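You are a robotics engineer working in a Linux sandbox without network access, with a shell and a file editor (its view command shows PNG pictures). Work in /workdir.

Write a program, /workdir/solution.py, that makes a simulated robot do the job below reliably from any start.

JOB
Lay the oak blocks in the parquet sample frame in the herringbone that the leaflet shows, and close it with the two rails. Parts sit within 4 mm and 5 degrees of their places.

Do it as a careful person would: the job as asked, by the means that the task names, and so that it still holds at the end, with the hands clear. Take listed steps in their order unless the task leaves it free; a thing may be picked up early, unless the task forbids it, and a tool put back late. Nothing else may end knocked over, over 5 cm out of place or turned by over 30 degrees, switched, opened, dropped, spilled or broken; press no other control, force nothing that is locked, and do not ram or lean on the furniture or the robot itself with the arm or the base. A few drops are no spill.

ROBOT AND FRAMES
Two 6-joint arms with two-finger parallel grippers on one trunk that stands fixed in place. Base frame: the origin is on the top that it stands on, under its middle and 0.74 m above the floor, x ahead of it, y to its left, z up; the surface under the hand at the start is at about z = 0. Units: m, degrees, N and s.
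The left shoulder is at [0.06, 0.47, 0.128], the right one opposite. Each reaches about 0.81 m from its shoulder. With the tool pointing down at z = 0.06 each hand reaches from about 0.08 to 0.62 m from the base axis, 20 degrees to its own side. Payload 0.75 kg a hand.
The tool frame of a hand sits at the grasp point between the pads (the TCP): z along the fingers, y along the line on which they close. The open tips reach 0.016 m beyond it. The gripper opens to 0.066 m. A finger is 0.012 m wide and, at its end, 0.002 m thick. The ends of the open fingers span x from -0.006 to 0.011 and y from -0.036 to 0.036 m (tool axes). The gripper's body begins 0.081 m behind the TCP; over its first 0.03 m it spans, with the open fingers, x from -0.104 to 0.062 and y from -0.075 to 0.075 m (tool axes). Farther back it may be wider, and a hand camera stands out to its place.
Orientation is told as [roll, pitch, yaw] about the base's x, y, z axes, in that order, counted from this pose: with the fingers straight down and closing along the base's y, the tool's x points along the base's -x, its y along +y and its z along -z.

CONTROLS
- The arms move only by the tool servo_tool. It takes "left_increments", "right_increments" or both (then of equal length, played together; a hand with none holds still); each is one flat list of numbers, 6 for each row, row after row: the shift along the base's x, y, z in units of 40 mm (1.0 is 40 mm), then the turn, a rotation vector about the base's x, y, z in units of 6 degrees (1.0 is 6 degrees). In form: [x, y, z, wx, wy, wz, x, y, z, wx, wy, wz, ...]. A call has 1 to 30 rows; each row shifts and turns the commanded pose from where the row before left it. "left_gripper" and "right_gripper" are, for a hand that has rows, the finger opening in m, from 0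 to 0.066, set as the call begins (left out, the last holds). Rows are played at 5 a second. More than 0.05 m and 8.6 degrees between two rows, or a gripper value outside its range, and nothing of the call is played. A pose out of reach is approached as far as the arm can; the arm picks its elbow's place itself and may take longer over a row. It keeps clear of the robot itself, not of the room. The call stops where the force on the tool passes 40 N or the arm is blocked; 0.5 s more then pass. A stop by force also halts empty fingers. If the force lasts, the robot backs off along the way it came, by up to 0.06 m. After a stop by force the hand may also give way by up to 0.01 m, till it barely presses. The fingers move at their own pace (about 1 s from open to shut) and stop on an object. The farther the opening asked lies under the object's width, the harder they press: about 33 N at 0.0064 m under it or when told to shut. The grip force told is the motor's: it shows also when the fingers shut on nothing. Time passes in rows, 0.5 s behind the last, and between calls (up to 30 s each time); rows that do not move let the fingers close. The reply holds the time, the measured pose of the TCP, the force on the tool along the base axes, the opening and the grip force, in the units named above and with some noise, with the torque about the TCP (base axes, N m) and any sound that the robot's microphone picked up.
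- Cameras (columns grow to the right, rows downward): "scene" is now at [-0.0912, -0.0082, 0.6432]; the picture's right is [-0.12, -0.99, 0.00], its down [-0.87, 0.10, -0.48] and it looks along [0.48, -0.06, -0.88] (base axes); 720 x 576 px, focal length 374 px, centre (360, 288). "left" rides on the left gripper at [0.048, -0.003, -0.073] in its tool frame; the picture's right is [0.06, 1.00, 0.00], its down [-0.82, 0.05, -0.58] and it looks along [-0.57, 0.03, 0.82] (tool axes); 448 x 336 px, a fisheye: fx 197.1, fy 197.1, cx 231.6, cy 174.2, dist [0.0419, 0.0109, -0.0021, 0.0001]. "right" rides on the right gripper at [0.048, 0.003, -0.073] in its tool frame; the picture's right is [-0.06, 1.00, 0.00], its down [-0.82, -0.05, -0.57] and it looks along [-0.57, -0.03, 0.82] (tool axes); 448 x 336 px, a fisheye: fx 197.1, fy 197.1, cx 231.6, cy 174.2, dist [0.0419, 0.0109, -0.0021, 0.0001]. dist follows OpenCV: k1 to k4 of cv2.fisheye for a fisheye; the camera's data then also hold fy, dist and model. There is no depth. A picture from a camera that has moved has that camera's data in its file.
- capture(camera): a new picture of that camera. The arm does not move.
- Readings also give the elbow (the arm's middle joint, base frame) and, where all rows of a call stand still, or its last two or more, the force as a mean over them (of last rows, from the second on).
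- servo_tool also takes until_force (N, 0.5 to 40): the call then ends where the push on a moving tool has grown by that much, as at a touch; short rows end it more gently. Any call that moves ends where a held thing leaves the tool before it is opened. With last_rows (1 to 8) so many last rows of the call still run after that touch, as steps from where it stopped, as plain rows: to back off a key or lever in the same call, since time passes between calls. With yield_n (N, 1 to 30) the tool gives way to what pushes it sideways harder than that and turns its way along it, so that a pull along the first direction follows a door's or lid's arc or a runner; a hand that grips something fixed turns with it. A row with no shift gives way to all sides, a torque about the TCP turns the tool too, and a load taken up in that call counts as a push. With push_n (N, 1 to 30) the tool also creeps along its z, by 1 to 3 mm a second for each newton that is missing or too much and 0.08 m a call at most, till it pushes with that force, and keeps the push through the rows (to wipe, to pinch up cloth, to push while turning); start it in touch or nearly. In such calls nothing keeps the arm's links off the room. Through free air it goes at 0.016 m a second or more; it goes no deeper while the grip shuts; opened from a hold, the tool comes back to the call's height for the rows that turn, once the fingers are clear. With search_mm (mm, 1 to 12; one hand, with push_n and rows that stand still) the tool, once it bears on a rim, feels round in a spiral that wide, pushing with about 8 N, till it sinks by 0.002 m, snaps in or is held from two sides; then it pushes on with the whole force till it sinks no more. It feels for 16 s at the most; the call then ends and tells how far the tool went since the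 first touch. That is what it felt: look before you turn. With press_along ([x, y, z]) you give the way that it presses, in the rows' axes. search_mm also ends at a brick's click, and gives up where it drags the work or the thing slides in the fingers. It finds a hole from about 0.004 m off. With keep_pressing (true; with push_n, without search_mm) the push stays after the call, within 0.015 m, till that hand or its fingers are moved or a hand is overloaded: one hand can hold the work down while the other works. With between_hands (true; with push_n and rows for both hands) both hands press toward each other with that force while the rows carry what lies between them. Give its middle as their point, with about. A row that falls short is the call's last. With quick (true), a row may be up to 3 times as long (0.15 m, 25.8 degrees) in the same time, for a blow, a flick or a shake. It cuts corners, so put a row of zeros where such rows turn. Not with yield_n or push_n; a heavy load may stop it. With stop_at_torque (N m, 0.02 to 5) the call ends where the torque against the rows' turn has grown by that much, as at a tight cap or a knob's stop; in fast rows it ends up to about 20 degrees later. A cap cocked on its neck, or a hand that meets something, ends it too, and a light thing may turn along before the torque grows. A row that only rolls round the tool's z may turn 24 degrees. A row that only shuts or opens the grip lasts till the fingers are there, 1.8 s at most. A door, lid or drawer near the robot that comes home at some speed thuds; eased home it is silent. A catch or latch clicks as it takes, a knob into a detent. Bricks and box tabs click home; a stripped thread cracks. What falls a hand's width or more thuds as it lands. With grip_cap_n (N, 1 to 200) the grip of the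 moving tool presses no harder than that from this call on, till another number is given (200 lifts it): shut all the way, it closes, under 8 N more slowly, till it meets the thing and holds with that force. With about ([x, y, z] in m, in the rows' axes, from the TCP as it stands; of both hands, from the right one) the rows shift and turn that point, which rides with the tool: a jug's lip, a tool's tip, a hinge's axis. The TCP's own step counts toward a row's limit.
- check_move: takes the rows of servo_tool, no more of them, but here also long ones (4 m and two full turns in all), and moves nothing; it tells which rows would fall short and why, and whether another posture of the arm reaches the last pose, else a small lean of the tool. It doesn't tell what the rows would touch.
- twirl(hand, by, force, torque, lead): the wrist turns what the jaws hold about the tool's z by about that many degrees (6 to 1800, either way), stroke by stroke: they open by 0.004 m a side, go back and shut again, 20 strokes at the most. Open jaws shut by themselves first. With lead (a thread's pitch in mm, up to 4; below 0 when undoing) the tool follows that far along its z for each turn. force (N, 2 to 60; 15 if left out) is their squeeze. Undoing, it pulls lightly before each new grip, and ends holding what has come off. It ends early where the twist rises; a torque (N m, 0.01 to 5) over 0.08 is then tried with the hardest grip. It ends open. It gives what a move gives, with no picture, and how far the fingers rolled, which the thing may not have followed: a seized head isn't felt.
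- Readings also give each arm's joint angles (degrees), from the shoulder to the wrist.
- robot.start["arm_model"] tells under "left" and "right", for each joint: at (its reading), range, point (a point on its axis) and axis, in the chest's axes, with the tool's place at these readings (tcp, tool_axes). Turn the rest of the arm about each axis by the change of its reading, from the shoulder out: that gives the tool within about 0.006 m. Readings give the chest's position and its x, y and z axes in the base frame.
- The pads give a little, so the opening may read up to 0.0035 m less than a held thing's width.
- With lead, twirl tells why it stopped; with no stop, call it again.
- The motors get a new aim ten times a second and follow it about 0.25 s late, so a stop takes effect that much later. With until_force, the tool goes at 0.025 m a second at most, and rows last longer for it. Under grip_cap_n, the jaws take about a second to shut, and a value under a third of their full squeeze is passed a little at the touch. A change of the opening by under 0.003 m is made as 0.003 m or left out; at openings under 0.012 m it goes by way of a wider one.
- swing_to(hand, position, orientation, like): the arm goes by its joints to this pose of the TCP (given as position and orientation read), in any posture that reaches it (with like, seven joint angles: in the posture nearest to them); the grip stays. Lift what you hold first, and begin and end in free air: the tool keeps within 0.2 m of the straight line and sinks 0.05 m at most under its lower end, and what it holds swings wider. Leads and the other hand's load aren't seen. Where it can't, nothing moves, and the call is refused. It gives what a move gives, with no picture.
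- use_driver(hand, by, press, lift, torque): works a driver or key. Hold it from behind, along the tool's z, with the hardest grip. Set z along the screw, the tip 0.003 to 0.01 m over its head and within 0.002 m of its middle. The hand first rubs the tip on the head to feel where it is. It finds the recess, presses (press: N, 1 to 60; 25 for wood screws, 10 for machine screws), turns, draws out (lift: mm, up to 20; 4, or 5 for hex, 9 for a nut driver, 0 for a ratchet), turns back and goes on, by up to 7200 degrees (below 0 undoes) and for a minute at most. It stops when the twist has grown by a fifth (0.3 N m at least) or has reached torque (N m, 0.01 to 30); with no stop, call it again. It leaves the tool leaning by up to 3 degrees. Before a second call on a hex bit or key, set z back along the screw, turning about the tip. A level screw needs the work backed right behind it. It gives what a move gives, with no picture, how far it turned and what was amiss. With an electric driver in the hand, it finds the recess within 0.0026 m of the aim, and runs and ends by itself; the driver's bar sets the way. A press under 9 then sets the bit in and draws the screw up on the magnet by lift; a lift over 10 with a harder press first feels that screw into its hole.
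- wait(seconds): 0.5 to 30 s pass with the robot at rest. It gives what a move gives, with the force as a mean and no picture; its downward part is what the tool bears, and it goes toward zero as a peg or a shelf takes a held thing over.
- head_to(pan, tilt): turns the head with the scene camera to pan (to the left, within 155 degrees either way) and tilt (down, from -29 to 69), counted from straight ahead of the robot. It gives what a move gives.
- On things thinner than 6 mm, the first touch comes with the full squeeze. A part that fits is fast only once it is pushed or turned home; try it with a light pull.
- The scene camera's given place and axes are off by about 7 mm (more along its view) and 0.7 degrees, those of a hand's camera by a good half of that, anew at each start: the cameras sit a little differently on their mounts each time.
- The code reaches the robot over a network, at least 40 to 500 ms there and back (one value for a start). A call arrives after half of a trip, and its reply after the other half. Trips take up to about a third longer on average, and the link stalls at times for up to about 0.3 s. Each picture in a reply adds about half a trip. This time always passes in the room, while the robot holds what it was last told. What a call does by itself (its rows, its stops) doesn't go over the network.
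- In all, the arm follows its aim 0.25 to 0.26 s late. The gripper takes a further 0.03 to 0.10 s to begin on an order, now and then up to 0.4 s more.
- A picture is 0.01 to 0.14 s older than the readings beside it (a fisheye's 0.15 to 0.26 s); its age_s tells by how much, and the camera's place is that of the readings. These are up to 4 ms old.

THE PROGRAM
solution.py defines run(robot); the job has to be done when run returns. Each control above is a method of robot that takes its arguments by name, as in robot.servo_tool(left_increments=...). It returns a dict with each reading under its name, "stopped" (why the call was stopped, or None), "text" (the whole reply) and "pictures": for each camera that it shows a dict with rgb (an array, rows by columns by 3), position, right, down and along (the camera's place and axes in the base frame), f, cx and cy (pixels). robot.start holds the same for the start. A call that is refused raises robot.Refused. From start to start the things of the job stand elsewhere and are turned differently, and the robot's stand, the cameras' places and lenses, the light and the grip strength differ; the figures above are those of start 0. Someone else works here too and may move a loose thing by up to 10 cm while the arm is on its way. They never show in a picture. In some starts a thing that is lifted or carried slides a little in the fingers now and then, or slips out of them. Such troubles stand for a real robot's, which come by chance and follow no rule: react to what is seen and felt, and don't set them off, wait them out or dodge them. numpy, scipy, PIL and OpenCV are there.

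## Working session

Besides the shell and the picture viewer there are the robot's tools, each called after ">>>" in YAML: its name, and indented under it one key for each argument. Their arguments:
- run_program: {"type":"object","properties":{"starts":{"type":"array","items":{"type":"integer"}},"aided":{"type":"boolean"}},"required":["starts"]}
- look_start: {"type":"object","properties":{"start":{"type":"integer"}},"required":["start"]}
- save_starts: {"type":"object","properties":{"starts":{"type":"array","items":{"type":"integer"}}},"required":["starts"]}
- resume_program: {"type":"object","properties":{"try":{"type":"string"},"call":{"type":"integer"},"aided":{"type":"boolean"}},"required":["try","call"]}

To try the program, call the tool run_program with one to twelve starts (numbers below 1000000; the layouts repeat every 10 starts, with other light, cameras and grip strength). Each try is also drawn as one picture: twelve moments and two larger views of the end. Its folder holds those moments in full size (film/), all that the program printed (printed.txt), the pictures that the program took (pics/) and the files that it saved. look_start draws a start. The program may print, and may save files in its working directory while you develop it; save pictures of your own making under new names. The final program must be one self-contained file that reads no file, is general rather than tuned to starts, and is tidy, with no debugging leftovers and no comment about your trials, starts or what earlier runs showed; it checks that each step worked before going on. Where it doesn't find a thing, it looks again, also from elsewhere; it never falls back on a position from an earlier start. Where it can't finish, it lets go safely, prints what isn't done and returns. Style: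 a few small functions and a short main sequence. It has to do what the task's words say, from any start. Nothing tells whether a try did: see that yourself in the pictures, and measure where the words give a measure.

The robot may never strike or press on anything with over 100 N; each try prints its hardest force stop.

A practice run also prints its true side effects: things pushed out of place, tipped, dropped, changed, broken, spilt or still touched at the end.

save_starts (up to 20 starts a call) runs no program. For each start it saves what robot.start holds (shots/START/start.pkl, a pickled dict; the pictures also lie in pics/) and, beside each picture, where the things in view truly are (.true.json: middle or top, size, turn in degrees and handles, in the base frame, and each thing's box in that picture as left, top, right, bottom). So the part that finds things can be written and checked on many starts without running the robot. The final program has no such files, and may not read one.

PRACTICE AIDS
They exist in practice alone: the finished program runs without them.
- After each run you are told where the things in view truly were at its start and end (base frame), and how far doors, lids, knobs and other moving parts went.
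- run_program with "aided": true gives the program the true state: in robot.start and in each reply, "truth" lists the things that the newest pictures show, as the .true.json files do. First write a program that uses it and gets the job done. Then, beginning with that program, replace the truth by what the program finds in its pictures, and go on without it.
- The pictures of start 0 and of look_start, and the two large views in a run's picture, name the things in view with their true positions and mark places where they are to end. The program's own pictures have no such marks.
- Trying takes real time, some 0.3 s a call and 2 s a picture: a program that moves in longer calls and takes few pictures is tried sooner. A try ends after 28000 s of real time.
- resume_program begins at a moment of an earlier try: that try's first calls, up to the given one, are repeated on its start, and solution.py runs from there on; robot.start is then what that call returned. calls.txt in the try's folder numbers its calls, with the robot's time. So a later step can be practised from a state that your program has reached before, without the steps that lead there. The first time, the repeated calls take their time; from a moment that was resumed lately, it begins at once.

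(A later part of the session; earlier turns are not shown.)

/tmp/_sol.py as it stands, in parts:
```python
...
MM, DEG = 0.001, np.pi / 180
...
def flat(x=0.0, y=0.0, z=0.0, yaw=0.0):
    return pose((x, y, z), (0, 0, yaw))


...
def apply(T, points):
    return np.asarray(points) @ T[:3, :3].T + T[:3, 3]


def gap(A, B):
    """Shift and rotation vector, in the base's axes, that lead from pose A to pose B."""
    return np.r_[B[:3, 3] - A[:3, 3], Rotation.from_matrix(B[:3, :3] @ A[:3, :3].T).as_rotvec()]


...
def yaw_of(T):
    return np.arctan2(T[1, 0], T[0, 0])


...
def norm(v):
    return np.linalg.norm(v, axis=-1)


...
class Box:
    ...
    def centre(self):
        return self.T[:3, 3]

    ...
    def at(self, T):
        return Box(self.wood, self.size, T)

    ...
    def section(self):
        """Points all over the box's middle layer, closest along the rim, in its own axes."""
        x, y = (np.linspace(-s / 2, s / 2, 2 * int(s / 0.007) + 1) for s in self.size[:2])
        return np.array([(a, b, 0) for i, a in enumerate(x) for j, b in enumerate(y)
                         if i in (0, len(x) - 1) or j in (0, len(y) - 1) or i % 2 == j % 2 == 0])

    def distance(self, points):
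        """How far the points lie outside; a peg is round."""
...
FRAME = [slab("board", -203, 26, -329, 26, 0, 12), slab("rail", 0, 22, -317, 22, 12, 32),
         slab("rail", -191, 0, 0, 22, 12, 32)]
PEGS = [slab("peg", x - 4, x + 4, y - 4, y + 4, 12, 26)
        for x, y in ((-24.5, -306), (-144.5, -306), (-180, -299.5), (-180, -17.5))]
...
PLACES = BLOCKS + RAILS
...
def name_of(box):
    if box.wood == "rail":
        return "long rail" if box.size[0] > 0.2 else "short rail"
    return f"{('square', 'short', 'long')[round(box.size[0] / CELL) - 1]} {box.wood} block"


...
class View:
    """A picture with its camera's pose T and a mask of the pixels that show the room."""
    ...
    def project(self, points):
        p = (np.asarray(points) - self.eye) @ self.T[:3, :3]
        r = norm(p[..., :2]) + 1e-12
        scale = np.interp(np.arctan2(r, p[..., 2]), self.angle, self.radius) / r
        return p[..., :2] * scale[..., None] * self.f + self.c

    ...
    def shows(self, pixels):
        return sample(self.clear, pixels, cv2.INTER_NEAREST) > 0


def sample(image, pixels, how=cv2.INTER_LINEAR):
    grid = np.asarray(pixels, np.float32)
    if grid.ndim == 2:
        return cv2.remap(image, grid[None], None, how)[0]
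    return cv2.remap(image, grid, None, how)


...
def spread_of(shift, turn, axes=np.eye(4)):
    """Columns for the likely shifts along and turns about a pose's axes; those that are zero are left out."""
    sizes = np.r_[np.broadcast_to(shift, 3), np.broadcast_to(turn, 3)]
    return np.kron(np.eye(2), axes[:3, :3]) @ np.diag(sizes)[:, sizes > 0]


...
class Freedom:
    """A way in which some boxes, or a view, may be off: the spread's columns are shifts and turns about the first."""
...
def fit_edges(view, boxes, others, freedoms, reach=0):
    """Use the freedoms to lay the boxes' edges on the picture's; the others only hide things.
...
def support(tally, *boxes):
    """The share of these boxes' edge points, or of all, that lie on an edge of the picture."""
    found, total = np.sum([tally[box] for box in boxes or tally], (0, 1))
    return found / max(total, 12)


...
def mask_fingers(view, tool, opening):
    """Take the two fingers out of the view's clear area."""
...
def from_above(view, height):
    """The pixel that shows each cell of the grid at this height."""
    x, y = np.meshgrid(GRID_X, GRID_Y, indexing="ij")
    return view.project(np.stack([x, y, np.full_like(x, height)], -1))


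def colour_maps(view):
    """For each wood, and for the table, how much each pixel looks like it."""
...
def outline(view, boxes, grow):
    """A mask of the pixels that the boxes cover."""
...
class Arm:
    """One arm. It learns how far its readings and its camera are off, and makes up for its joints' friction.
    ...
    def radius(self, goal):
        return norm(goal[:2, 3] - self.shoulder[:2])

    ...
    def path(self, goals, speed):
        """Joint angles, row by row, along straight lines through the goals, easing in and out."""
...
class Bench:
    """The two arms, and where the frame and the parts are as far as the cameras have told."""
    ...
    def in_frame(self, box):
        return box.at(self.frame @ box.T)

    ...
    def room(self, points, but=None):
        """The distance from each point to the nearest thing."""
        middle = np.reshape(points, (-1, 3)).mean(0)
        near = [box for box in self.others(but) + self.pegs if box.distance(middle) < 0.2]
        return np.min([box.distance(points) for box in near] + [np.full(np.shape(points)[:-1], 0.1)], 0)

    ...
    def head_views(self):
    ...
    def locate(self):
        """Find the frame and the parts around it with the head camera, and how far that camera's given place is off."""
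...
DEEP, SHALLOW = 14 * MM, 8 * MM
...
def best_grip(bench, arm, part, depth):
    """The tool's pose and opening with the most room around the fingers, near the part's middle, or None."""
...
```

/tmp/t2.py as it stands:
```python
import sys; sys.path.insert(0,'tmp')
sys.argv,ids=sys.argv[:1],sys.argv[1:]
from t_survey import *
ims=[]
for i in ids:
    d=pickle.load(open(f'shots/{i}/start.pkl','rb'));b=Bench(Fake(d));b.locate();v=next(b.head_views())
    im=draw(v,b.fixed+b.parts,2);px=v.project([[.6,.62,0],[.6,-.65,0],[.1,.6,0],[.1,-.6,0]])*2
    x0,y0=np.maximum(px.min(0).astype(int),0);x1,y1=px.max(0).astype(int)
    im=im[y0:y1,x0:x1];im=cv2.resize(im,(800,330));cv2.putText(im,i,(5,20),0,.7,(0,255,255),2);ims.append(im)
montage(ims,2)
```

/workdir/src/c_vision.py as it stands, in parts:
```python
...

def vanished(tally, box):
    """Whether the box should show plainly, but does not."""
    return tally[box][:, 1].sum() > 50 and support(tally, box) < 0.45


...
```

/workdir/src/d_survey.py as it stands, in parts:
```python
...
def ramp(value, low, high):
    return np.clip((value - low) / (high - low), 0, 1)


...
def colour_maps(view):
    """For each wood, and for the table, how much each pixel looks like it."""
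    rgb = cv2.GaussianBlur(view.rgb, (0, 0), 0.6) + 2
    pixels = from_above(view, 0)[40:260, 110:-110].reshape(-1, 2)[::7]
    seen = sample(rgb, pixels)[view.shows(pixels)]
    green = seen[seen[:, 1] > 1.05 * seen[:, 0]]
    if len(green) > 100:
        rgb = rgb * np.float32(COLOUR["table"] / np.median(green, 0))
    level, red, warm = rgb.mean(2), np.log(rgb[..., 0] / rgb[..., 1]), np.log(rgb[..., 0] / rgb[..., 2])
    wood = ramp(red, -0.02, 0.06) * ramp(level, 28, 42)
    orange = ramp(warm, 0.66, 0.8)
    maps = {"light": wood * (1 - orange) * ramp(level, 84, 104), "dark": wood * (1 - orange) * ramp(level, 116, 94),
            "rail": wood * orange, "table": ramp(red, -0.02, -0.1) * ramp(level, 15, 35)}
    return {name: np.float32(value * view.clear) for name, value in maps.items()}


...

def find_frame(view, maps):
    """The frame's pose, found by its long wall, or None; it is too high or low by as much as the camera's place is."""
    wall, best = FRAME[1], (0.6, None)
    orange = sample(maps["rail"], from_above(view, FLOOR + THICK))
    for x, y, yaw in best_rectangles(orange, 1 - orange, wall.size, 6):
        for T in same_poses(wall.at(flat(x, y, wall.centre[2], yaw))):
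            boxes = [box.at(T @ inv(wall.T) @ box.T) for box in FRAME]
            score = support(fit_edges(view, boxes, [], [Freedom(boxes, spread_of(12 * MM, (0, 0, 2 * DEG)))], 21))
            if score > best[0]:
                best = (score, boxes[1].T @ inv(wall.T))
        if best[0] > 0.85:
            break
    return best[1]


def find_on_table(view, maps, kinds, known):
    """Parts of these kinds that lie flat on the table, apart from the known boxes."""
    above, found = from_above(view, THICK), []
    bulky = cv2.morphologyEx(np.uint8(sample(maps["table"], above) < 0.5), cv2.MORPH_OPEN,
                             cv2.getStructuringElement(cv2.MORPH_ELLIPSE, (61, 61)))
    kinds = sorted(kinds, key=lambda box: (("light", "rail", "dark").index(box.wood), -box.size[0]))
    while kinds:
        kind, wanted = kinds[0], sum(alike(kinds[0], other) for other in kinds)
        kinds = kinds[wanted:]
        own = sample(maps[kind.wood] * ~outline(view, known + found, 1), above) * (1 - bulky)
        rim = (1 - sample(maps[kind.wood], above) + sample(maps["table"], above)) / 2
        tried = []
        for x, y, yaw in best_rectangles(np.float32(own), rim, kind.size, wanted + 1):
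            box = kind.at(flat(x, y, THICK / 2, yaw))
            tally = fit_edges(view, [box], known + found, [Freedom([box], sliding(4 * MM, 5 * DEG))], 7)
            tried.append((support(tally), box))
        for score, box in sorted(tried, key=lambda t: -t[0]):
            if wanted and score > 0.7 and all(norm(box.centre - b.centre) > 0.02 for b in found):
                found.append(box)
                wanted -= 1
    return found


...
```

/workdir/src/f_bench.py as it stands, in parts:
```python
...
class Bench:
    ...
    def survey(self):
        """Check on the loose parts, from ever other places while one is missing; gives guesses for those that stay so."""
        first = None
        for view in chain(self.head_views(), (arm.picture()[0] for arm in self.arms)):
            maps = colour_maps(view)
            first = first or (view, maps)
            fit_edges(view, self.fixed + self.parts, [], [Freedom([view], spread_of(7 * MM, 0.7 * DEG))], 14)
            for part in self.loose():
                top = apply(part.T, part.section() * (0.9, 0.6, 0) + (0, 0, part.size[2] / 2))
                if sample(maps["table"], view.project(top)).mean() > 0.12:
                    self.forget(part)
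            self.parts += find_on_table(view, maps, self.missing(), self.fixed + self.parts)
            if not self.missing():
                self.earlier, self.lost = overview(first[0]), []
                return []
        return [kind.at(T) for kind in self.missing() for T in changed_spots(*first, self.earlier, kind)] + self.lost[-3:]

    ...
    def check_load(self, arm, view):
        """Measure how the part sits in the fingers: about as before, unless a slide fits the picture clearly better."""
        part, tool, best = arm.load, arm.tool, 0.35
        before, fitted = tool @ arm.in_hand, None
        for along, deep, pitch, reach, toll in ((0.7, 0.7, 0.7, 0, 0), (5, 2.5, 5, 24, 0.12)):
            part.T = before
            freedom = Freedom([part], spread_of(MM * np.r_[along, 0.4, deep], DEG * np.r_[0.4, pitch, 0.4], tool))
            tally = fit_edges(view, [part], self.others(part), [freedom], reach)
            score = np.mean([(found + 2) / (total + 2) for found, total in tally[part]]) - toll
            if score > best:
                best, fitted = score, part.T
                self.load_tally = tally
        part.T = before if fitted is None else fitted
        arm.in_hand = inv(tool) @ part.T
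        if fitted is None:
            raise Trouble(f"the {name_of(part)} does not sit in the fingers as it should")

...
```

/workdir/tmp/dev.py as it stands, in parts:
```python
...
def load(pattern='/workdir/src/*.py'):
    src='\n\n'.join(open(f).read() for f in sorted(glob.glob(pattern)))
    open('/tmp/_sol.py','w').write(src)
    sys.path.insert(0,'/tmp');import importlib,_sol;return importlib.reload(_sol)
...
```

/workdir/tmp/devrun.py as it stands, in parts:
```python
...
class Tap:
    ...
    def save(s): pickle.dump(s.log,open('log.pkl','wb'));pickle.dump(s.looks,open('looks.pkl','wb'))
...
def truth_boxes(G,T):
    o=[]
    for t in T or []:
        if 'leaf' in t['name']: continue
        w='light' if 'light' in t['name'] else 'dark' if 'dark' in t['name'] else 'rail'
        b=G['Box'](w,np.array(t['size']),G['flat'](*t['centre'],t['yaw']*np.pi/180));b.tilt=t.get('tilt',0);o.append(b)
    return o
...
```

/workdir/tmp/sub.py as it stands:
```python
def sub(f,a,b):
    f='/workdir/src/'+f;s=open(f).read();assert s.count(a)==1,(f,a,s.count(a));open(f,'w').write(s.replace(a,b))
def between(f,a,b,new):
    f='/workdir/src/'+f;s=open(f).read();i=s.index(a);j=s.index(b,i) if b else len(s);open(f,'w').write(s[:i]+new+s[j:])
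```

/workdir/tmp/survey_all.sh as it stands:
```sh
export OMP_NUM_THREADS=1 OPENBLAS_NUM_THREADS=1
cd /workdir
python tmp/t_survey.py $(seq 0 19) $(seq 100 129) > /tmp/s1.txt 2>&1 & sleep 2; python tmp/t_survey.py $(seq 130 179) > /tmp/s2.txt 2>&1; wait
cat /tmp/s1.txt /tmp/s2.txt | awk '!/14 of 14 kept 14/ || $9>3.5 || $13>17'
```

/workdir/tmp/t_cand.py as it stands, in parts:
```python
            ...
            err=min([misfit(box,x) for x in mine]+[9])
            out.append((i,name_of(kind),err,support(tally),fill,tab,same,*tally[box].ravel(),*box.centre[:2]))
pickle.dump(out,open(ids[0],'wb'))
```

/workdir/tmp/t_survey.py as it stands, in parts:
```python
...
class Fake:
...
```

```bash
cd /workdir && cat > tmp/t_tops.py <<'E'
import sys; sys.path.insert(0,'tmp')
sys.argv,ids=sys.argv[:1],sys.argv[1:]
from t_survey import *
out=[]
for i in ids[1:]:
    d=pickle.load(open(f'shots/{i}/start.pkl','rb'));b=Bench(Fake(d));b.locate();view=next(b.head_views());maps=colour_maps(view)
    TB=truth_boxes(json.load(open(f'shots/{i}/pics/000_scene.true.json'))['things'])
    v=View(d['pictures']['scene']);f=Freedom([v],spread_of((8*MM,8*MM,20*MM),.8*DEG,v.T));tl=fit_edges(v,TB,[],[f],30)
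    F=flat(.4045,.1575 if b.frame[1,3]>.11 else .0575)
    rgb = cv2.GaussianBlur(v.rgb, (0, 0), 0.6) + 2
    pixels = from_above(v, 0)[40:260, 110:-110].reshape(-1, 2)[::7]
    seen = sample(rgb, pixels)[v.shows(pixels)];green = np.median(seen[seen[:, 1] > 1.05 * seen[:, 0]],0)
    for box in TB+[x.at(F@x.T) for x in FRAME]:
        if box in tl and support(tl,box)<.6: continue
        top=apply(box.T, box.section() * (0.8, 0.5, 0) + (0, 0, box.size[2] / 2));c=np.median(sample(rgb,v.project(top)),0)
        ring=outline(v,[box],12)&~outline(v,[box],6)&(maps['table']>.9)
        out.append((i,box.wood if box in tl else 'F'+box.wood,c,green,np.median(rgb[ring],0) if ring.any() else green,box.centre,box.size[0]))
pickle.dump(out,open(ids[0],'wb'))
E
export OMP_NUM_THREADS=1 OPENBLAS_NUM_THREADS=1
python tmp/t_tops.py /tmp/c1.pkl $(seq 0 19) $(seq 100 129) & sleep 2; python tmp/t_tops.py /tmp/c2.pkl $(seq 130 179); wait
cat > /tmp/t3.py <<'E'
import pickle,numpy as np,cv2
np.set_printoptions(linewidth=200,suppress=True,precision=2)
C=pickle.load(open('/tmp/c1.pkl','rb'))+pickle.load(open('/tmp/c2.pkl','rb'))
col={'light':(0,200,200),'dark':(200,0,0),'rail':(0,0,255),'Frail':(255,0,255),'Fboard':(0,160,0)}
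ims=[]
for mode in (3,4):
    im=np.full((600,700,3),255,np.uint8);im2=im.copy()
    for w in col:
        R=np.array([c[2]/c[mode]*(74,90,76) for c in C if c[1]==w]);L=R.mean(1);red=np.log(R[:,0]/R[:,1]);warm=np.log(R[:,0]/R[:,2])
        print(mode,w,len(R),'level',np.percentile(L,[0,1,50,99,100]),'red',np.percentile(red,[0,1,50,99,100]),'warm',np.percentile(warm,[0,1,50,99,100]))
        for l,a,r in zip(L,warm,red):
            cv2.circle(im,(int(l*3),int(600-a*550)),2,col[w],-1);cv2.circle(im2,(int(l*3),int(600-r*1100)),2,col[w],-1)
    for k in range(0,240,20): cv2.putText(im,str(k),(k*3,595),0,.4,0)
    for k in range(11): cv2.putText(im,str(k/10),(0,600-k*55),0,.4,0);cv2.putText(im2,str(k/20),(0,600-k*55),0,.4,0)
    ims.append(np.vstack([im,im2]))
cv2.imwrite('/workdir/tmp/a.png',np.hstack(ims))
G=np.array([c[3] for c in C]);print('table',np.percentile(G.mean(1),[0,50,100]),np.percentile(np.log(G[:,0]/G[:,1]),[0,50,100]))
E
python /tmp/t3.py
```

```text
3 light 500 level [119.32 121.61 141.83 168.13 174.24] red [0.08 0.09 0.14 0.18 0.19] warm [0.34 0.35 0.46 0.54 0.55]
3 dark 678 level [ 35.41  53.42  71.08  88.82 105.69] red [0.01 0.17 0.24 0.28 0.3 ] warm [0.2  0.38 0.51 0.59 0.63]
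3 rail 200 level [ 77.43  79.15  89.42 104.45 108.84] red [0.29 0.3  0.36 0.4  0.4 ] warm [0.73 0.74 0.84 0.92 0.95]
3 Frail 200 level [ 73.95  76.7   97.5  110.41 114.57] red [0.3  0.31 0.35 0.38 0.39] warm [0.75 0.76 0.86 0.92 0.94]
3 Fboard 100 level [113.99 114.66 124.13 135.   136.88] red [0.12 0.13 0.15 0.18 0.19] warm [0.43 0.43 0.48 0.52 0.53]
4 light 500 level [123.46 127.26 145.48 185.13 199.37] red [0.07 0.08 0.13 0.18 0.18] warm [0.33 0.33 0.45 0.53 0.54]
4 dark 678 level [40.66 53.81 67.3  82.28 86.33] red [0.06 0.19 0.24 0.29 0.3 ] warm [0.27 0.42 0.52 0.59 0.63]
4 rail 200 level [ 82.84  85.71  97.9  118.36 125.16] red [0.29 0.3  0.34 0.39 0.4 ] warm [0.74 0.74 0.83 0.9  0.93]
4 Frail 200 level [ 75.73  82.9  103.83 129.24 135.14] red [0.28 0.28 0.33 0.37 0.41] warm [0.67 0.69 0.8  0.89 0.92]
4 Fboard 100 level [114.62 115.11 127.51 146.37 146.42] red [0.11 0.11 0.14 0.17 0.17] warm [0.38 0.39 0.45 0.5  0.5 ]
table [ 54.45  73.97 111.61] [-0.27 -0.17 -0.07]
```

View /workdir/tmp/a.png

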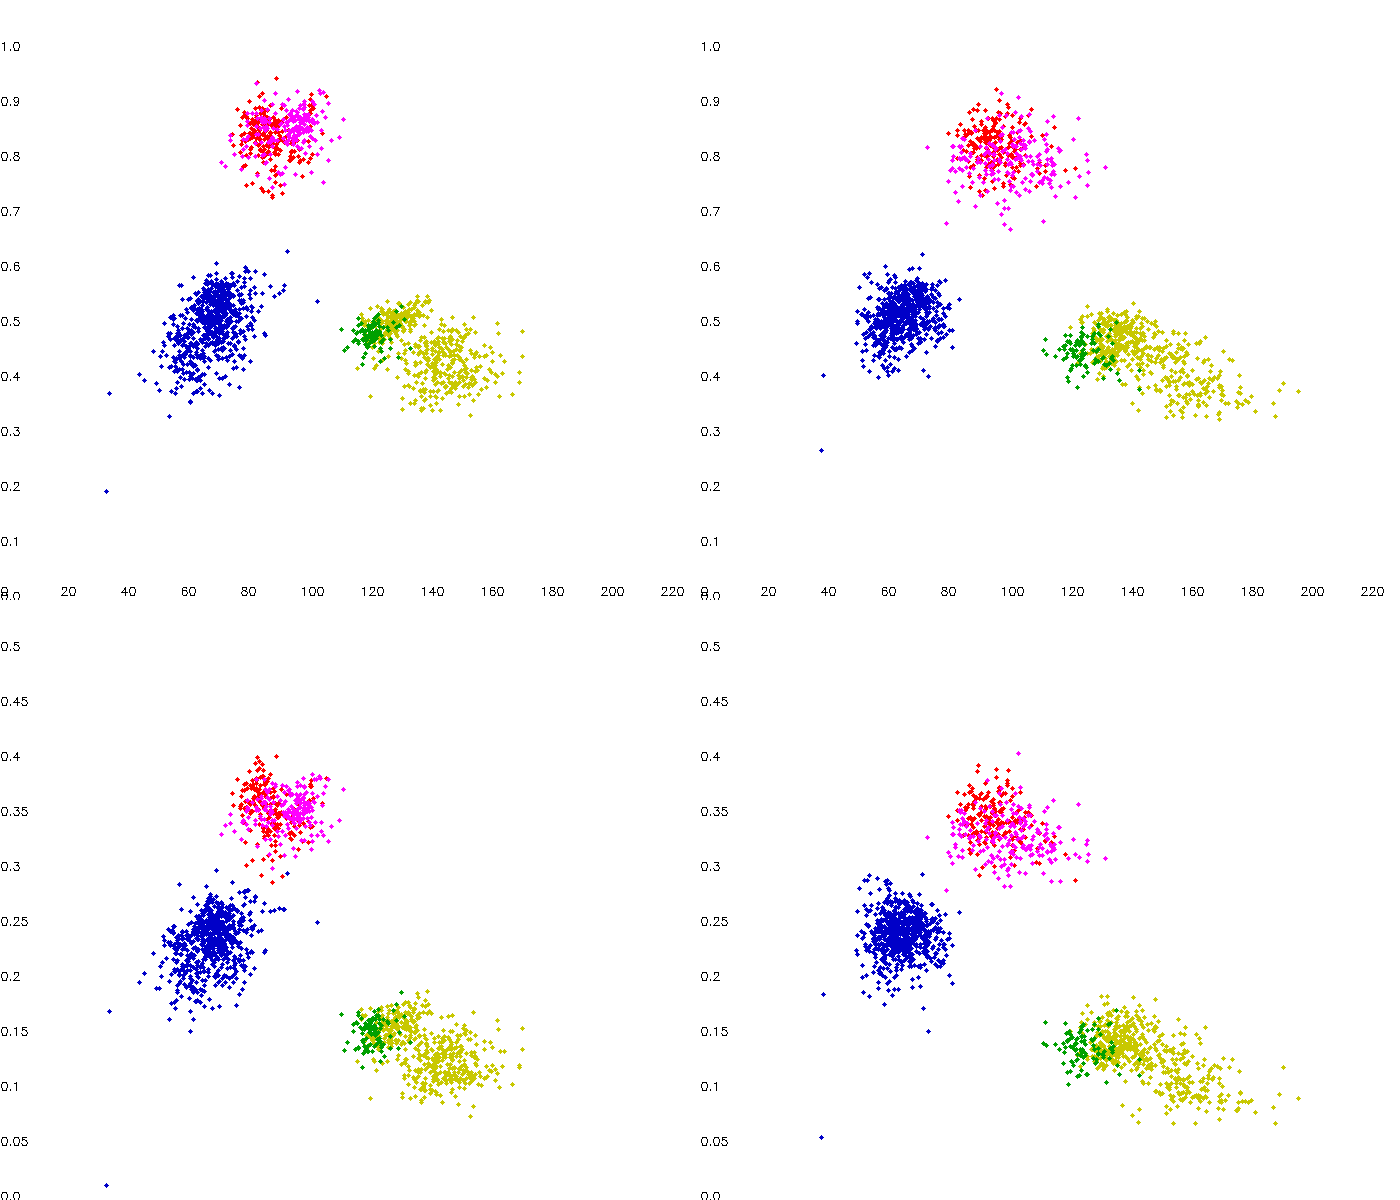

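```bash
cd /workdir && python - <<'E'
import sys; sys.path.insert(0,'tmp')
from sub import *
sub('d_survey.py','''    orange = ramp(warm, 0.66, 0.8)
    maps = {"light": wood * (1 - orange) * ramp(level, 84, 104), "dark": wood * (1 - orange) * ramp(level, 116, 94),
            "rail": wood * orange, "table": ramp(red, -0.02, -0.1) * ramp(level, 15, 35)}
''','''    orange, pale = ramp(warm, 0.61, 0.74), ramp(level - 250 * red, 46, 68)
    maps = {"light": wood * (1 - orange) * pale, "dark": wood * (1 - orange) * (1 - pale),
            "rail": wood * orange, "table": ramp(red, -0.02, -0.1) * ramp(level, 15, 35)}
''')
sub('d_survey.py','''            tried.append((support(tally), box))
        for score, box in sorted(tried, key=lambda t: -t[0]):
            if wanted and score > 0.7 and all(norm(box.centre - b.centre) > 0.02 for b in found):
''','''            around = outline(view, [box], 3) & ~outline(view, [box] + known + found, 1)
            tried.append((agreement(tally, box) + 0.5 * maps["table"][around].sum() / max(around.sum(), 1), box))
        for score, box in sorted(tried, key=lambda t: -t[0]):
            if wanted and score > 1.05 and all(other.distance(box.centre) > 5 * MM for other in found):
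''')
sub('c_vision.py','''def vanished(tally, box):''','''def agreement(tally, box):
    """Like the support, but the box's ends count as much as its sides."""
    return np.mean([(found + 2) / (total + 2) for found, total in tally[box]])


def vanished(tally, box):''')
sub('f_bench.py','''            score = np.mean([(found + 2) / (total + 2) for found, total in tally[part]]) - toll
''','''            score = agreement(tally, part) - toll
''')
s=open('tmp/t_cand.py').read()
s=s.replace("out.append((i,name_of(kind),err,support(tally),fill,tab,same,","around = outline(view, [box], 3) & ~outline(view, [box] + known, 1);tab=maps['table'][around].sum() / max(around.sum(), 1);dup=any(x.distance(box.centre)<.005 for x in mine)\n            out.append((i,name_of(kind),err,agreement(tally,box)+.5*tab,fill,tab,dup,")
open('tmp/t_cand.py','w').write(s)
E
export OMP_NUM_THREADS=1 OPENBLAS_NUM_THREADS=1
python tmp/t_cand.py /tmp/c1.pkl $(seq 0 19) $(seq 100 129) & sleep 2; python tmp/t_cand.py /tmp/c2.pkl $(seq 130 179); wait
cat > /tmp/t4.py <<'E'
import pickle,numpy as np
np.set_printoptions(linewidth=200,suppress=True,precision=2)
C=pickle.load(open('/tmp/c1.pkl','rb'))+pickle.load(open('/tmp/c2.pkl','rb'))
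for n in sorted({c[1] for c in C}):
    T=np.array([c[3:6] for c in C if c[1]==n and c[2]<.007])
    print(n,len(T),'true pct0,2,50',*np.percentile(T,[0,2,50],axis=0))
    for c in sorted([c for c in C if c[1]==n and c[2]>.007 and not c[6]],key=lambda c:-c[3])[:3]: print('   false',c[0],np.array(c[2:]))
    for c in sorted([c for c in C if c[1]==n and c[2]>.007 and c[6]],key=lambda c:-c[3])[:1]: print('   dup  ',c[0],np.array(c[2:]))
    for c in sorted([c for c in C if c[1]==n and c[2]<.007],key=lambda c:c[3])[:1]: print('   TRUE ',c[0],np.array(c[2:]))
E
python /tmp/t4.py
```

```text
long dark block 291 true pct0,2,50 [1.19 0.82 0.75] [1.33 0.94 0.86] [1.5 1.  1. ]
   false 166 [ 0.14  1.25  0.65  1.    0.   26.   33.   10.   15.    0.5  -0.38]
   false 16 [ 0.14  1.25  0.64  1.    0.   27.   36.   12.   17.    0.5  -0.39]
   false 6 [ 0.14  1.25  0.64  1.    0.   25.   33.   11.   16.    0.49 -0.38]
   dup   118 [ 0.03  1.08  0.81  0.84  1.   24.   30.    6.   14.    0.41 -0.27]
   TRUE  154 [ 0.    1.19  0.98  0.75  1.   32.   34.    9.   14.    0.24 -0.44]
long light block 400 true pct0,2,50 [1.16 0.98 0.77] [1.22 0.99 0.8 ] [1.4  1.   0.99]
   false 154 [ 0.29  0.72  0.98  0.45  0.   12.   22.    4.   13.    0.52 -0.14]
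   dup   106 [ 0.02  0.98  0.8   0.82  1.   28.   33.    3.   16.    0.17 -0.27]
   TRUE  167 [ 0.    1.16  1.    0.83  1.   24.   33.   10.   14.    0.28  0.3 ]
long rail 102 true pct0,2,50 [1.16 0.6  0.83] [1.24 0.66 0.86] [1.45 0.82 0.99]
   false 3 [ 0.47  0.87  0.42  1.    0.   48.   86.    0.   10.    0.26  0.13]
   false 168 [ 0.46  0.78  0.46  0.96  0.   40.   92.    0.   11.    0.28  0.22]
   false 103 [ 1.02  0.77  0.84  0.59  0.   39.   59.    2.   12.    0.52  0.6 ]
   dup   162 [  0.03   1.32   0.85   0.95   1.    93.   101.     5.     7.     0.43  -0.19]
   TRUE  8 [  0.     1.16   0.66   0.86   1.    85.   101.     6.    11.     0.39  -0.21]
short dark block 192 true pct0,2,50 [1.31 0.79 0.79] [1.4  0.94 0.93] [1.5  0.99 1.  ]
   false 135 [ 0.21  1.13  0.5   1.    0.   10.   18.    8.   13.    0.5   0.48]
   false 154 [ 0.22  1.13  0.45  0.99  0.   10.   18.    8.   13.    0.53  0.44]
   false 160 [ 0.23  1.12  0.49  1.    0.    9.   18.    9.   14.    0.32  0.41]
   dup   106 [ 0.03  1.05  0.65  0.83  1.   16.   18.    4.   14.    0.5  -0.39]
   TRUE  10 [ 0.    1.31  0.94  0.79  1.   16.   18.   13.   14.    0.4  -0.44]
short rail 110 true pct0,2,50 [1.21 0.63 0.89] [1.27 0.69 0.9 ] [1.36 0.85 0.99]
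   false 5 [ 0.93  0.81  0.9   0.6   0.   25.   39.    3.   12.    0.52 -0.65]
   false 138 [ 0.49  0.78  0.65  0.67  0.   19.   33.    2.   12.    0.49  0.65]
   false 176 [ 0.92  0.77  0.76  0.65  0.   18.   35.    3.   12.    0.49 -0.64]
   dup   18 [ 0.01  1.17  0.69  0.88  1.   42.   42.    4.   11.    0.32  0.22]
   TRUE  176 [ 0.    1.21  0.93  0.89  1.   34.   50.    9.   11.    0.26  0.2 ]
square dark block 183 true pct0,2,50 [1.18 0.73 0.71] [1.38 0.8  0.93] [1.5 0.9 1. ]
   false 103 [ 0.22  1.01  0.5   0.66  0.    4.    6.    6.   11.    0.68  0.27]
   false 153 [ 0.13  0.87  0.34  0.67  0.    3.    9.    8.   14.    0.59  0.27]
   false 19 [ 0.27  0.77  0.5   0.71  0.    2.    6.    2.   10.    0.48 -0.59]
   dup   105 [ 0.01  1.5   0.9   1.    1.    6.    6.   11.   11.    0.5   0.48]
   TRUE  103 [ 0.    1.18  0.82  0.72  1.    5.    6.    8.   11.    0.49 -0.55]
square light block 100 true pct0,2,50 [1.26 0.93 0.81] [1.3  0.93 0.9 ] [1.47 0.98 0.99]
   false 138 [ 0.48  0.9   0.77  0.57  0.    3.    9.   11.   15.    0.5  -0.11]
   false 168 [ 0.48  0.78  0.9   0.6   0.    3.    6.    3.   13.    0.51 -0.12]
   false 109 [ 1.    0.76  0.78  0.6   0.    3.    9.    5.   13.    0.31 -0.6 ]
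   TRUE  155 [ 0.    1.26  1.    0.92  1.    6.    9.   11.   13.    0.52  0.36]
```

```bash
cd /workdir && python - <<'E'
import sys; sys.path.insert(0,'tmp')
from sub import *
sub('d_survey.py','''            if wanted and score > 1.05 and all(other.distance(box.centre) > 5 * MM for other in found):
''','''            apart = all(other.distance(box.centre) > 5 * MM for other in found)
            if wanted and score > 1.08 and apart and not table_shows(view, maps, box):
''')
sub('d_survey.py','''def find_frame(view, maps):''','''def table_shows(view, maps, box):
    """Whether the table is to be seen where the box's top should be."""
    top = apply(box.T, box.section() * (0.9, 0.6, 0) + (0, 0, box.size[2] / 2))
    return sample(maps["table"], view.project(top)).mean() > 0.12


def find_frame(view, maps):''')
sub('f_bench.py','''                top = apply(part.T, part.section() * (0.9, 0.6, 0) + (0, 0, part.size[2] / 2))
                if sample(maps["table"], view.project(top)).mean() > 0.12:
''','''                if table_shows(view, maps, part):
''')
E
bash tmp/survey_all.sh
```

```text
8 10 of 14 kept 10 err max 12.2 med 1.3 shift 3.8 rot 1.12 frame (405.8+157.4j) 0.6 t 1.0 ['square dark block', 'short dark block', 'long dark block', 'long rail']
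10 13 of 14 kept 13 err max 3.2 med 1.7 shift 14.8 rot 0.19 frame (405+57.5j) 0.1 t 1.0 ['square dark block']
11 13 of 14 kept 13 err max 2.5 med 1.7 shift 2.5 rot 0.73 frame (404.8+157.4j) 0.0 t 1.2 ['square dark block']
100 13 of 14 kept 13 err max 1.3 med 0.8 shift 2.4 rot 0.27 frame (404.5+58.1j) 0.1 t 1.2 ['square dark block']
101 13 of 14 kept 13 err max 3.0 med 1.8 shift 9.4 rot 0.41 frame (404.5+156.7j) 0.1 t 1.3 ['square dark block']
105 13 of 13 kept 13 err max 4.6 med 1.8 shift 13.5 rot 0.14 frame (404.3+156.7j) 0.2 t 1.3 []
118 13 of 14 kept 13 err max 17.4 med 2.6 shift 10.7 rot -0.10 frame (405.7+157.4j) 0.3 t 1.2 ['square dark block']
119 13 of 14 kept 13 err max 1.8 med 1.3 shift 5.0 rot 0.15 frame (404.6+157.2j) 0.1 t 1.2 ['long dark block']
120 14 of 14 kept 14 err max 1.6 med 1.2 shift 18.3 rot 0.55 frame (404.2+58.5j) 0.0 t 1.3 []
124 14 of 14 kept 14 err max 3.9 med 1.5 shift 12.6 rot -0.50 frame (404+156.6j) 0.1 t 1.2 []
135 12 of 13 kept 12 err max 15.8 med 3.3 shift 6.3 rot 0.47 frame (405.5+157.6j) 0.5 t 1.1 ['short dark block']
138 12 of 14 kept 12 err max 3.1 med 2.0 shift 11.2 rot 0.77 frame (404.7+156.9j) -0.0 t 1.6 ['square dark block', 'short dark block']
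140 12 of 14 kept 12 err max 1.6 med 1.1 shift 12.1 rot 0.49 frame (404.5+58j) 0.0 t 1.1 ['square dark block', 'short dark block']
141 13 of 14 kept 13 err max 4.0 med 1.9 shift 18.2 rot -0.20 frame (404.4+156.2j) 0.1 t 1.3 ['square dark block']
144 14 of 14 kept 14 err max 3.8 med 1.7 shift 12.3 rot 0.30 frame (404.4+156.7j) 0.0 t 1.1 []
152 14 of 14 kept 14 err max 1.7 med 1.2 shift 17.3 rot -0.15 frame (404.1+157.7j) 0.0 t 1.4 []
154 12 of 14 kept 12 err max 2.2 med 1.1 shift 0.9 rot -0.40 frame (404.3+157.8j) 0.1 t 1.2 ['square dark block', 'short dark block']
160 13 of 14 kept 13 err max 16.8 med 2.0 shift 2.2 rot 1.07 frame (405.7+57.4j) 0.3 t 1.1 ['square dark block']
161 13 of 14 kept 13 err max 2.2 med 1.3 shift 10.3 rot 0.29 frame (404.5+157.1j) 0.0 t 1.1 ['square dark block']
168 10 of 14 kept 10 err max 12.6 med 1.5 shift 2.7 rot 0.88 frame (406.5+157.6j) 0.6 t 1.5 ['square dark block', 'short dark block', 'long dark block', 'long rail']
175 13 of 13 kept 13 err max 1.9 med 1.4 shift 9.2 rot 0.28 frame (404.6+157.7j) 0.1 t 1.1 []
```

```bash
cd /workdir && python /tmp/t2.py 8 168 138 140 154 161 100 141
```

```text
(no output)
```

View /workdir/tmp/a.png

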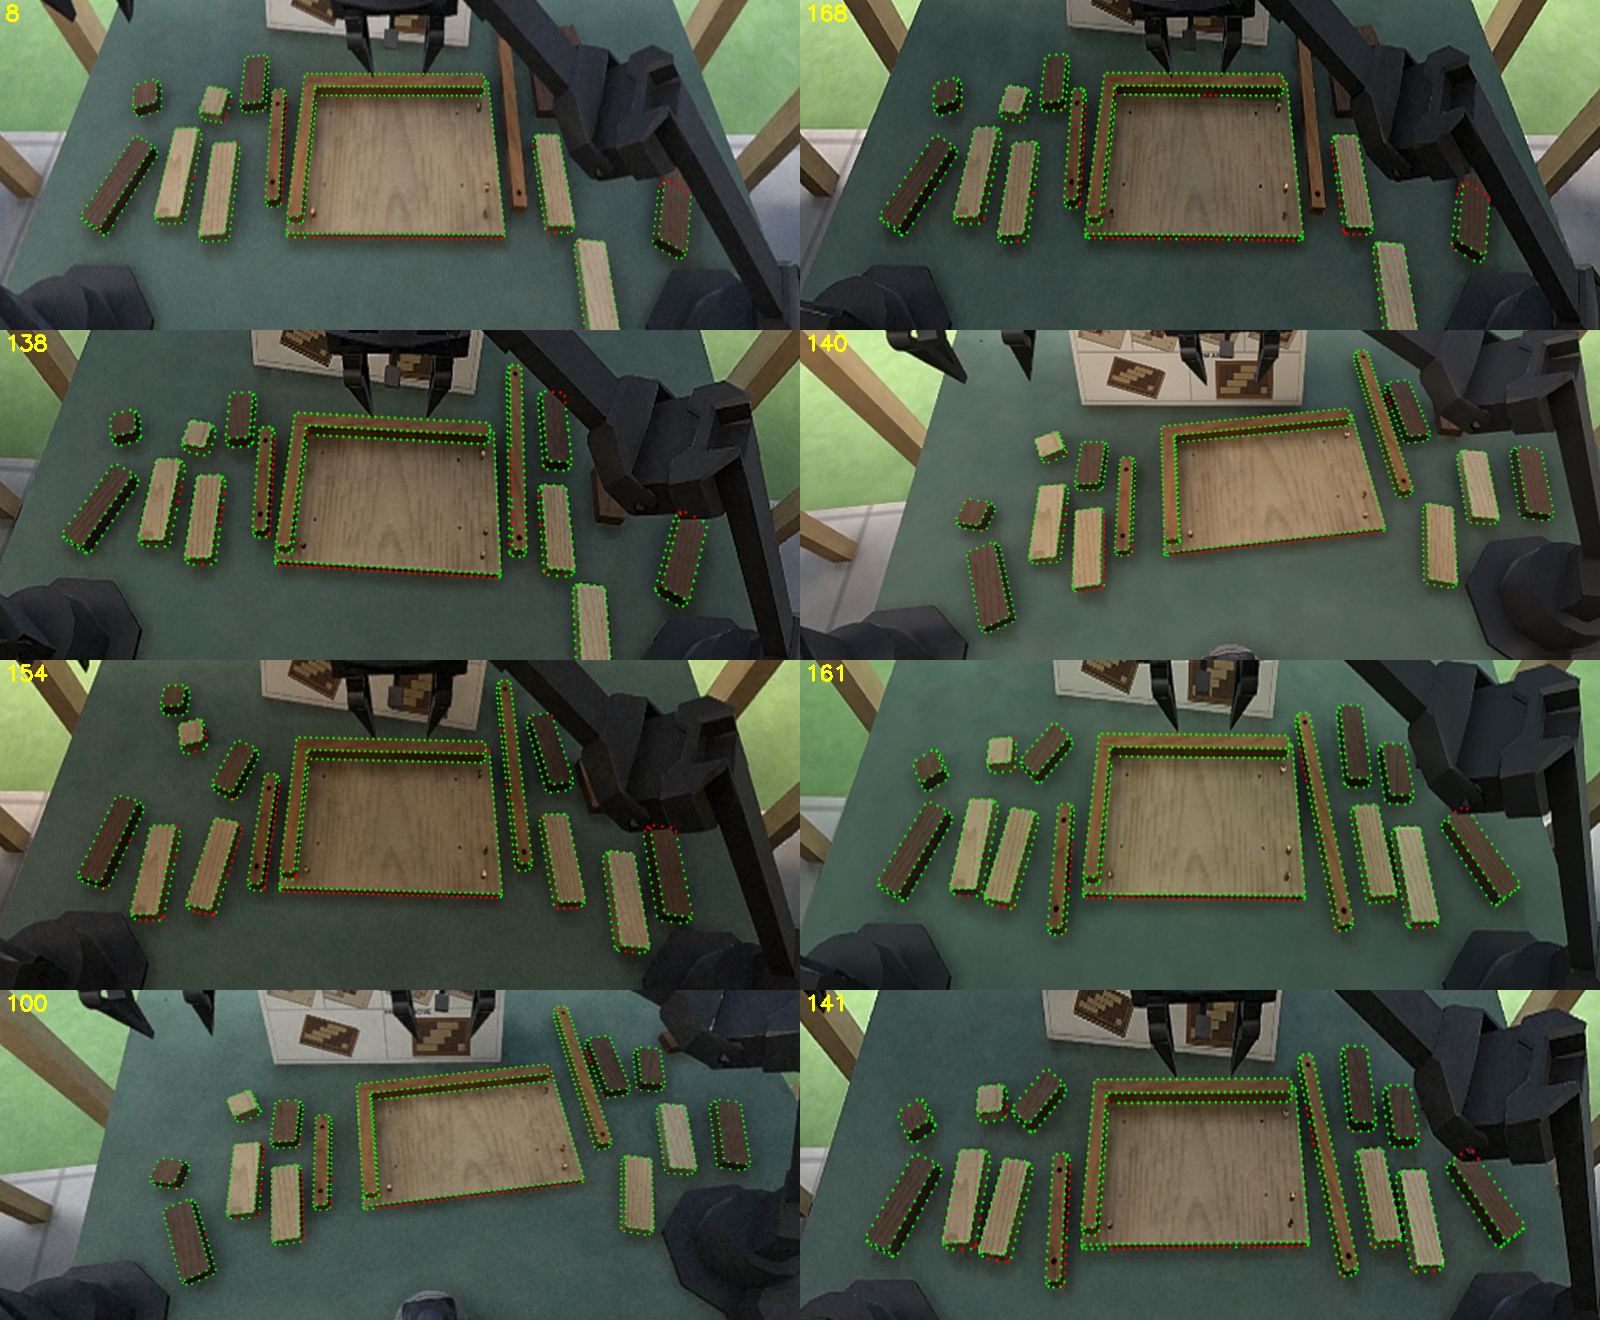

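```bash
cd /workdir; cat > tmp/t_hands.py <<'E'
import sys; sys.path.insert(0,'tmp')
from dev import *
import json
R=[]
for i in list(range(100,180)):
    d=pickle.load(open(f'shots/{i}/start.pkl','rb'));TB=truth_boxes(json.load(open(f'shots/{i}/pics/000_scene.true.json'))['things'])
    F=flat(.4045,.0575 if i%10 in(0,3) else .1575);TB+=[x.at(F@x.T) for x in FRAME]
    for a in('left','right'):
        v=View(d['pictures'][a]);T0=v.T;arm=Arm(type('R',(),dict(start=d)),a);mask_fingers(v,arm.tool,arm.opening)
        f=Freedom([v],spread_of(15*MM,3*DEG,v.T));tl=fit_edges(v,TB,[],[f],44)
        e=gap(T0,v.T);top=apply(TB[-3].T,TB[-3].section()*(.6,.5,0)+(0,0,.006));px=v.project(top);c=np.median(sample(v.rgb,px[v.shows(px)]),0)
        g=v.rgb.mean(2);noise=np.median(np.abs(g-cv2.blur(g,(3,3)))[v.clear>0]);gr=np.hypot(*np.gradient(g));sharp=np.percentile(gr[v.clear>0],99)/c.mean()
        R.append((i,a=='right',norm(e[:3])*1e3,norm(e[3:])/DEG,support(tl),v.f[0],c.mean(),np.log(c[0]/c[1]),np.log(c[0]/c[2]),noise,sharp))
A=np.array(R);np.save('/tmp/hands.npy',A)
for k,n in enumerate('i arm shift turn sup f level red warm noise sharp'.split()):
    if k>1:
        o=np.argsort(A[:,k]);print(n,'med %.2f'%np.median(A[:,k]),'low',[(int(A[j,0]),round(float(A[j,k]),2)) for j in o[:4]],'high',[(int(A[j,0]),round(float(A[j,k]),2)) for j in o[::-1][:4]])
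E
python tmp/t_hands.py
```

```text
Traceback (most recent call last):
  File "/workdir/tmp/t_hands.py", line 11, in <module>
    e=gap(T0,v.T);top=apply(TB[-3].T,TB[-3].section()*(.6,.5,0)+(0,0,.006));px=v.project(top);c=np.median(sample(v.rgb,px[v.shows(px)]),0)
                                                                                                          ~~~~~~^^^^^^^^^^^^^^^^^^^^^^^
  File "/tmp/_sol.py", line 230, in sample
    return cv2.remap(image, grid[None], None, how)[0]
           ~~~~~~~~~^^^^^^^^^^^^^^^^^^^^^^^^^^^^^^
cv2.error: OpenCV(4.12.0) /io/opencv/modules/imgproc/src/imgwarp.cpp:1703: error: (-215:Assertion failed) !_map1.empty() in function 'remap'
```

```bash
cd /workdir && sed -i 's/px=v.project(top);c=np/px=v.project(top)\n        if v.shows(px).sum()<20: continue\n        c=np/' tmp/t_hands.py && python tmp/t_hands.py
```

```text
shift med 6.35 low [(176, 1.06), (132, 1.23), (100, 1.3), (123, 1.58)] high [(119, 14.76), (138, 13.55), (150, 12.52), (151, 12.35)]
turn med 2.79 low [(177, 0.7), (167, 0.75), (117, 0.79), (105, 0.92)] high [(169, 6.17), (109, 5.92), (179, 5.76), (129, 5.74)]
sup med 0.94 low [(138, 0.82), (171, 0.84), (173, 0.85), (104, 0.87)] high [(163, 0.98), (126, 0.98), (129, 0.97), (106, 0.97)]
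f med 197.10 low [(100, 197.1), (100, 197.1), (101, 197.1), (101, 197.1)] high [(179, 197.1), (179, 197.1), (178, 197.1), (177, 197.1)]
level med 143.23 low [(151, 100.75), (176, 104.58), (138, 105.23), (109, 110.39)] high [(146, 211.64), (157, 204.28), (172, 201.49), (140, 196.48)]
red med 0.16 low [(170, 0.09), (159, 0.09), (165, 0.09), (170, 0.1)] high [(101, 0.26), (166, 0.25), (143, 0.24), (133, 0.24)]
warm med 0.46 low [(165, 0.28), (168, 0.3), (108, 0.31), (141, 0.31)] high [(124, 0.65), (101, 0.65), (133, 0.65), (135, 0.65)]
noise med 1.00 low [(177, 0.48), (117, 0.48), (156, 0.52), (106, 0.52)] high [(105, 1.89), (130, 1.81), (133, 1.78), (129, 1.7)]
sharp med 0.32 low [(146, 0.18), (146, 0.19), (179, 0.19), (106, 0.2)] high [(136, 0.56), (176, 0.54), (148, 0.5), (139, 0.46)]
```

```bash
cd /workdir && grep -h MOVED runs/02*/dev.txt runs/02*/printed.txt | sort -u | head -20; cat > tmp/t_moved.py <<'E'
import sys; sys.path.insert(0,'tmp')
sys.argv,ids=sys.argv[:1],sys.argv[1:]
from t_survey import *
rng=np.random.default_rng(int(ids[0]));n=bad=0
for i in ids:
    d=pickle.load(open(f'shots/{i}/start.pkl','rb'));T=json.load(open(f'shots/{i}/pics/000_scene.true.json'))['things'];TB=truth_boxes(T)
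    b=Bench(Fake(d));b.frame=flat(.4045,.0575 if int(i)%10 in(0,3) else .1575);b.fixed=[b.in_frame(x) for x in FRAME];b.pegs=[b.in_frame(x) for x in PEGS]
    order=[]
    for k in PLACES:
        b.parts=[p for p in TB if p not in order];c=sorted([p for p in b.parts if p.wood==k.wood and abs(p.size[0]-k.size[0])<.003],key=lambda p:-p.centre[1]);order.append(c[0])
    leaf=Box('x',np.array([.1,.33,.3]),flat(.6,b.frame[1,3]-.15+.07*(int(i)%10 in (0,3)),.1))
    for j,p in enumerate(order):
        b.parts=order[j:];home=p.T
        for _ in range(6):
            for t in range(200):
                a=rng.uniform(0,7);r=rng.uniform(.04,.1);p.T=flat(r*np.cos(a),r*np.sin(a))@home
                pts=apply(p.T,p.section())
                if b.room(pts,p).min()>.003 and leaf.distance(pts).min()>0 and min(norm(pts[:,:2]-arm.shoulder[:2]).min() for arm in b.arms)>.1 and norm(pts[:,:2]).min()>.05: break
            else: continue
            n+=1
            if not any(best_grip(b,arm,p,DEEP) for arm in b.arms):
                bad+=1;print(i,name_of(p),p.centre[:2]*1e3,'yaw %.0f room %.0f radius'%(yaw_of(p.T)/DEG,b.room(pts,p).min()*1e3),np.array([arm.radius(p.T) for arm in b.arms])*1e3,flush=True)
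        p.T=home
print(n,bad)
E
export OMP_NUM_THREADS=1 OPENBLAS_NUM_THREADS=1
python tmp/t_moved.py 110 111 112 113 114 > /tmp/m1.txt & sleep 2; python tmp/t_moved.py 115 116 117 118 119 > /tmp/m2.txt; wait; cat /tmp/m1.txt /tmp/m2.txt
```

```text
    if len(same)==len(now) and min(np.linalg.norm(np.subtract(u['centre'],t['centre'])) for u in same)>.02 and abs(s.n-getattr(s,'shut',-9))>1 and t['centre'][2]<.03 and not any(0.012<r[a+'_grip_width']<.045 for a in('left','right')): print('   #',s.n,'MOVED',t['name'],t['centre'],t['yaw'],'t',s.t)
   # 259 MOVED long dark oak block [0.082, -0.044, 0.01] -90.0 t 507.2
   # 352 MOVED long light oak block [0.258, -0.006, 0.022] 91.0 t 632.4
   # 80 MOVED short dark oak block [0.452, 0.28, 0.01] 2.0 t 148.3
   # 89 MOVED short dark oak block [0.439, 0.267, 0.01] -37.0 t 180.8
110 long dark block [105.83 323.69] yaw 19 room 52 radius [153.27 795.07]
110 long dark block [ 98.47 352.29] yaw 19 room 78 radius [123.8  823.25]
110 long dark block [ 92.65 333.72] yaw 19 room 69 radius [140.08 804.45]
420 3
117 long light block [ 107.76 -320.09] yaw -9 room 8 radius [791.52 157.27]
118 long light block [  73.96 -342.41] yaw -4 room 74 radius [812.53 128.35]
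118 long light block [  65.25 -340.62] yaw -4 room 82 radius [810.64 129.48]
119 long light block [116.31 350.5 ] yaw 14 room 36 radius [132.1  822.43]
420 4
```

```bash
cd /workdir && cat tmp/t_sup.py | head -30; grep -n "MOVED" -B6 -A6 runs/021_start13/printed.txt | cut -c1-200 | tail -40
```

```text
import sys;sys.path.insert(0,'/workdir/tmp')
from dev import *
rows=[]
for run in sys.argv[1:]:
  for i,(v,bs,L) in enumerate(looks_of(run)):
    pts,n,st,idx,_=edge_points(v,bs,[],4)
    off,ma=edge_evidence(v,v.project(pts),n,st,4);ok=((ma>0.12)&(np.abs(off)<1.2)).any(1)
    for k,b in enumerate(bs):
        if k<3 or k==L['load'] or norm(b.centre-v.eye)>.35: continue
        t=(idx==k).sum()
        if t>=20: rows.append((ok[idx==k].mean(),t,run,i,name_of(b),b.centre.round(3),round(norm(b.centre-v.eye),3)))
rows.sort(key=lambda r:r[0])
print(len(rows))
for r in rows[:45]: print(r)
57-CHECKPOINT 313
58-319 look45 l  sup 0.96/205 corr [ 0.  -0.  -0.6  0.   0.   0. ] long light block 101/101+31/31 est-true [-1.4  2.   0.  -0.1] 0.1s
59-325 look46 l  sup 0.85/53 corr [-0.1  0.2  0.   0.   0.  -0. ] load 85/88+16/16 [ 3.2 -0.2 11.1  0.  -0.   0. ] est-true [-0.9  2.3  0.7  0.6] 0.1s
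60-329 look47 l  sup 0.94/179 corr [ 0.1 -0.2  0.4 -0.   0.  -0. ] load 43/45+15/16 [ 3.4  0.5 11.7  0.   0.2 -0.1] est-true [ 0.2  1.1 -0.4  0.3] TRUE-PLACE [-1.6 -2.  35.   0. ] 0.1s
61-337 look48 l  sup 0.97/511 corr [ 0.   0.4  0.3  0.1 -0.  -0.1] long light block 67/68+25/25 est-true [-0.3 -0.2  0.  -0.4] TRUE-PLACE [-13.6 -28.    0.    0. ] 0.2s
62-343 look49 r  sup 0.98/431 corr [-0.4  0.1  0.2 -0.  -0.   0.1] 0.1s
63:   # 352 MOVED long light oak block [0.258, -0.006, 0.022] 91.0 t 632.4
64-356 look50 r  sup 0.98/465 corr [-0.2  0.1 -0.1  0.   0.  -0. ] long light block 38/39+22/22 est-true [-0.1  0.4  0.  -0.3] TRUE-PLACE [-0.6 -1.   0.   1. ] 0.1s
65-364 look51 r  sup 0.97/463 corr [ 0.2 -0.2  0.1  0.   0.   0. ] long light block 39/40+21/22 est-true [0.  0.5 0.  0.5] TRUE-PLACE [-0.6 -1.   0.   0. ] 0.1s
66-CHECKPOINT 364
67-372 look52 r  sup 0.99/358 corr [ 0.4 -0.6 -0.3  0.  -0.   0.1] square dark block 45/46+46/46 est-true [ 1.7 -3.   0.   0.6] 0.1s
68-378 look53 r  sup 0.99/211 corr [ 0.4 -0.3  0.1  0.1 -0.1  0. ] load 13/14+61/61 [ 2.4  1.1 11.8 -0.   0.5 -0.1] est-true [ 1.8 -2.4 -0.1 -0.2] tilt 1 0.1s
69-383 look54 r  sup 0.98/341 corr [ 0.1  0.3  0.5  0.  -0.   0. ] load 14/16+58/60 [ 4.7  1.5 12.2 -0.   0.8 -0.1] est-true [ 0.3  0.1 -0.  -0. ] TRUE-PLACE [-1.6 -3.5 36.   0. ] tilt 1 0.1s
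```

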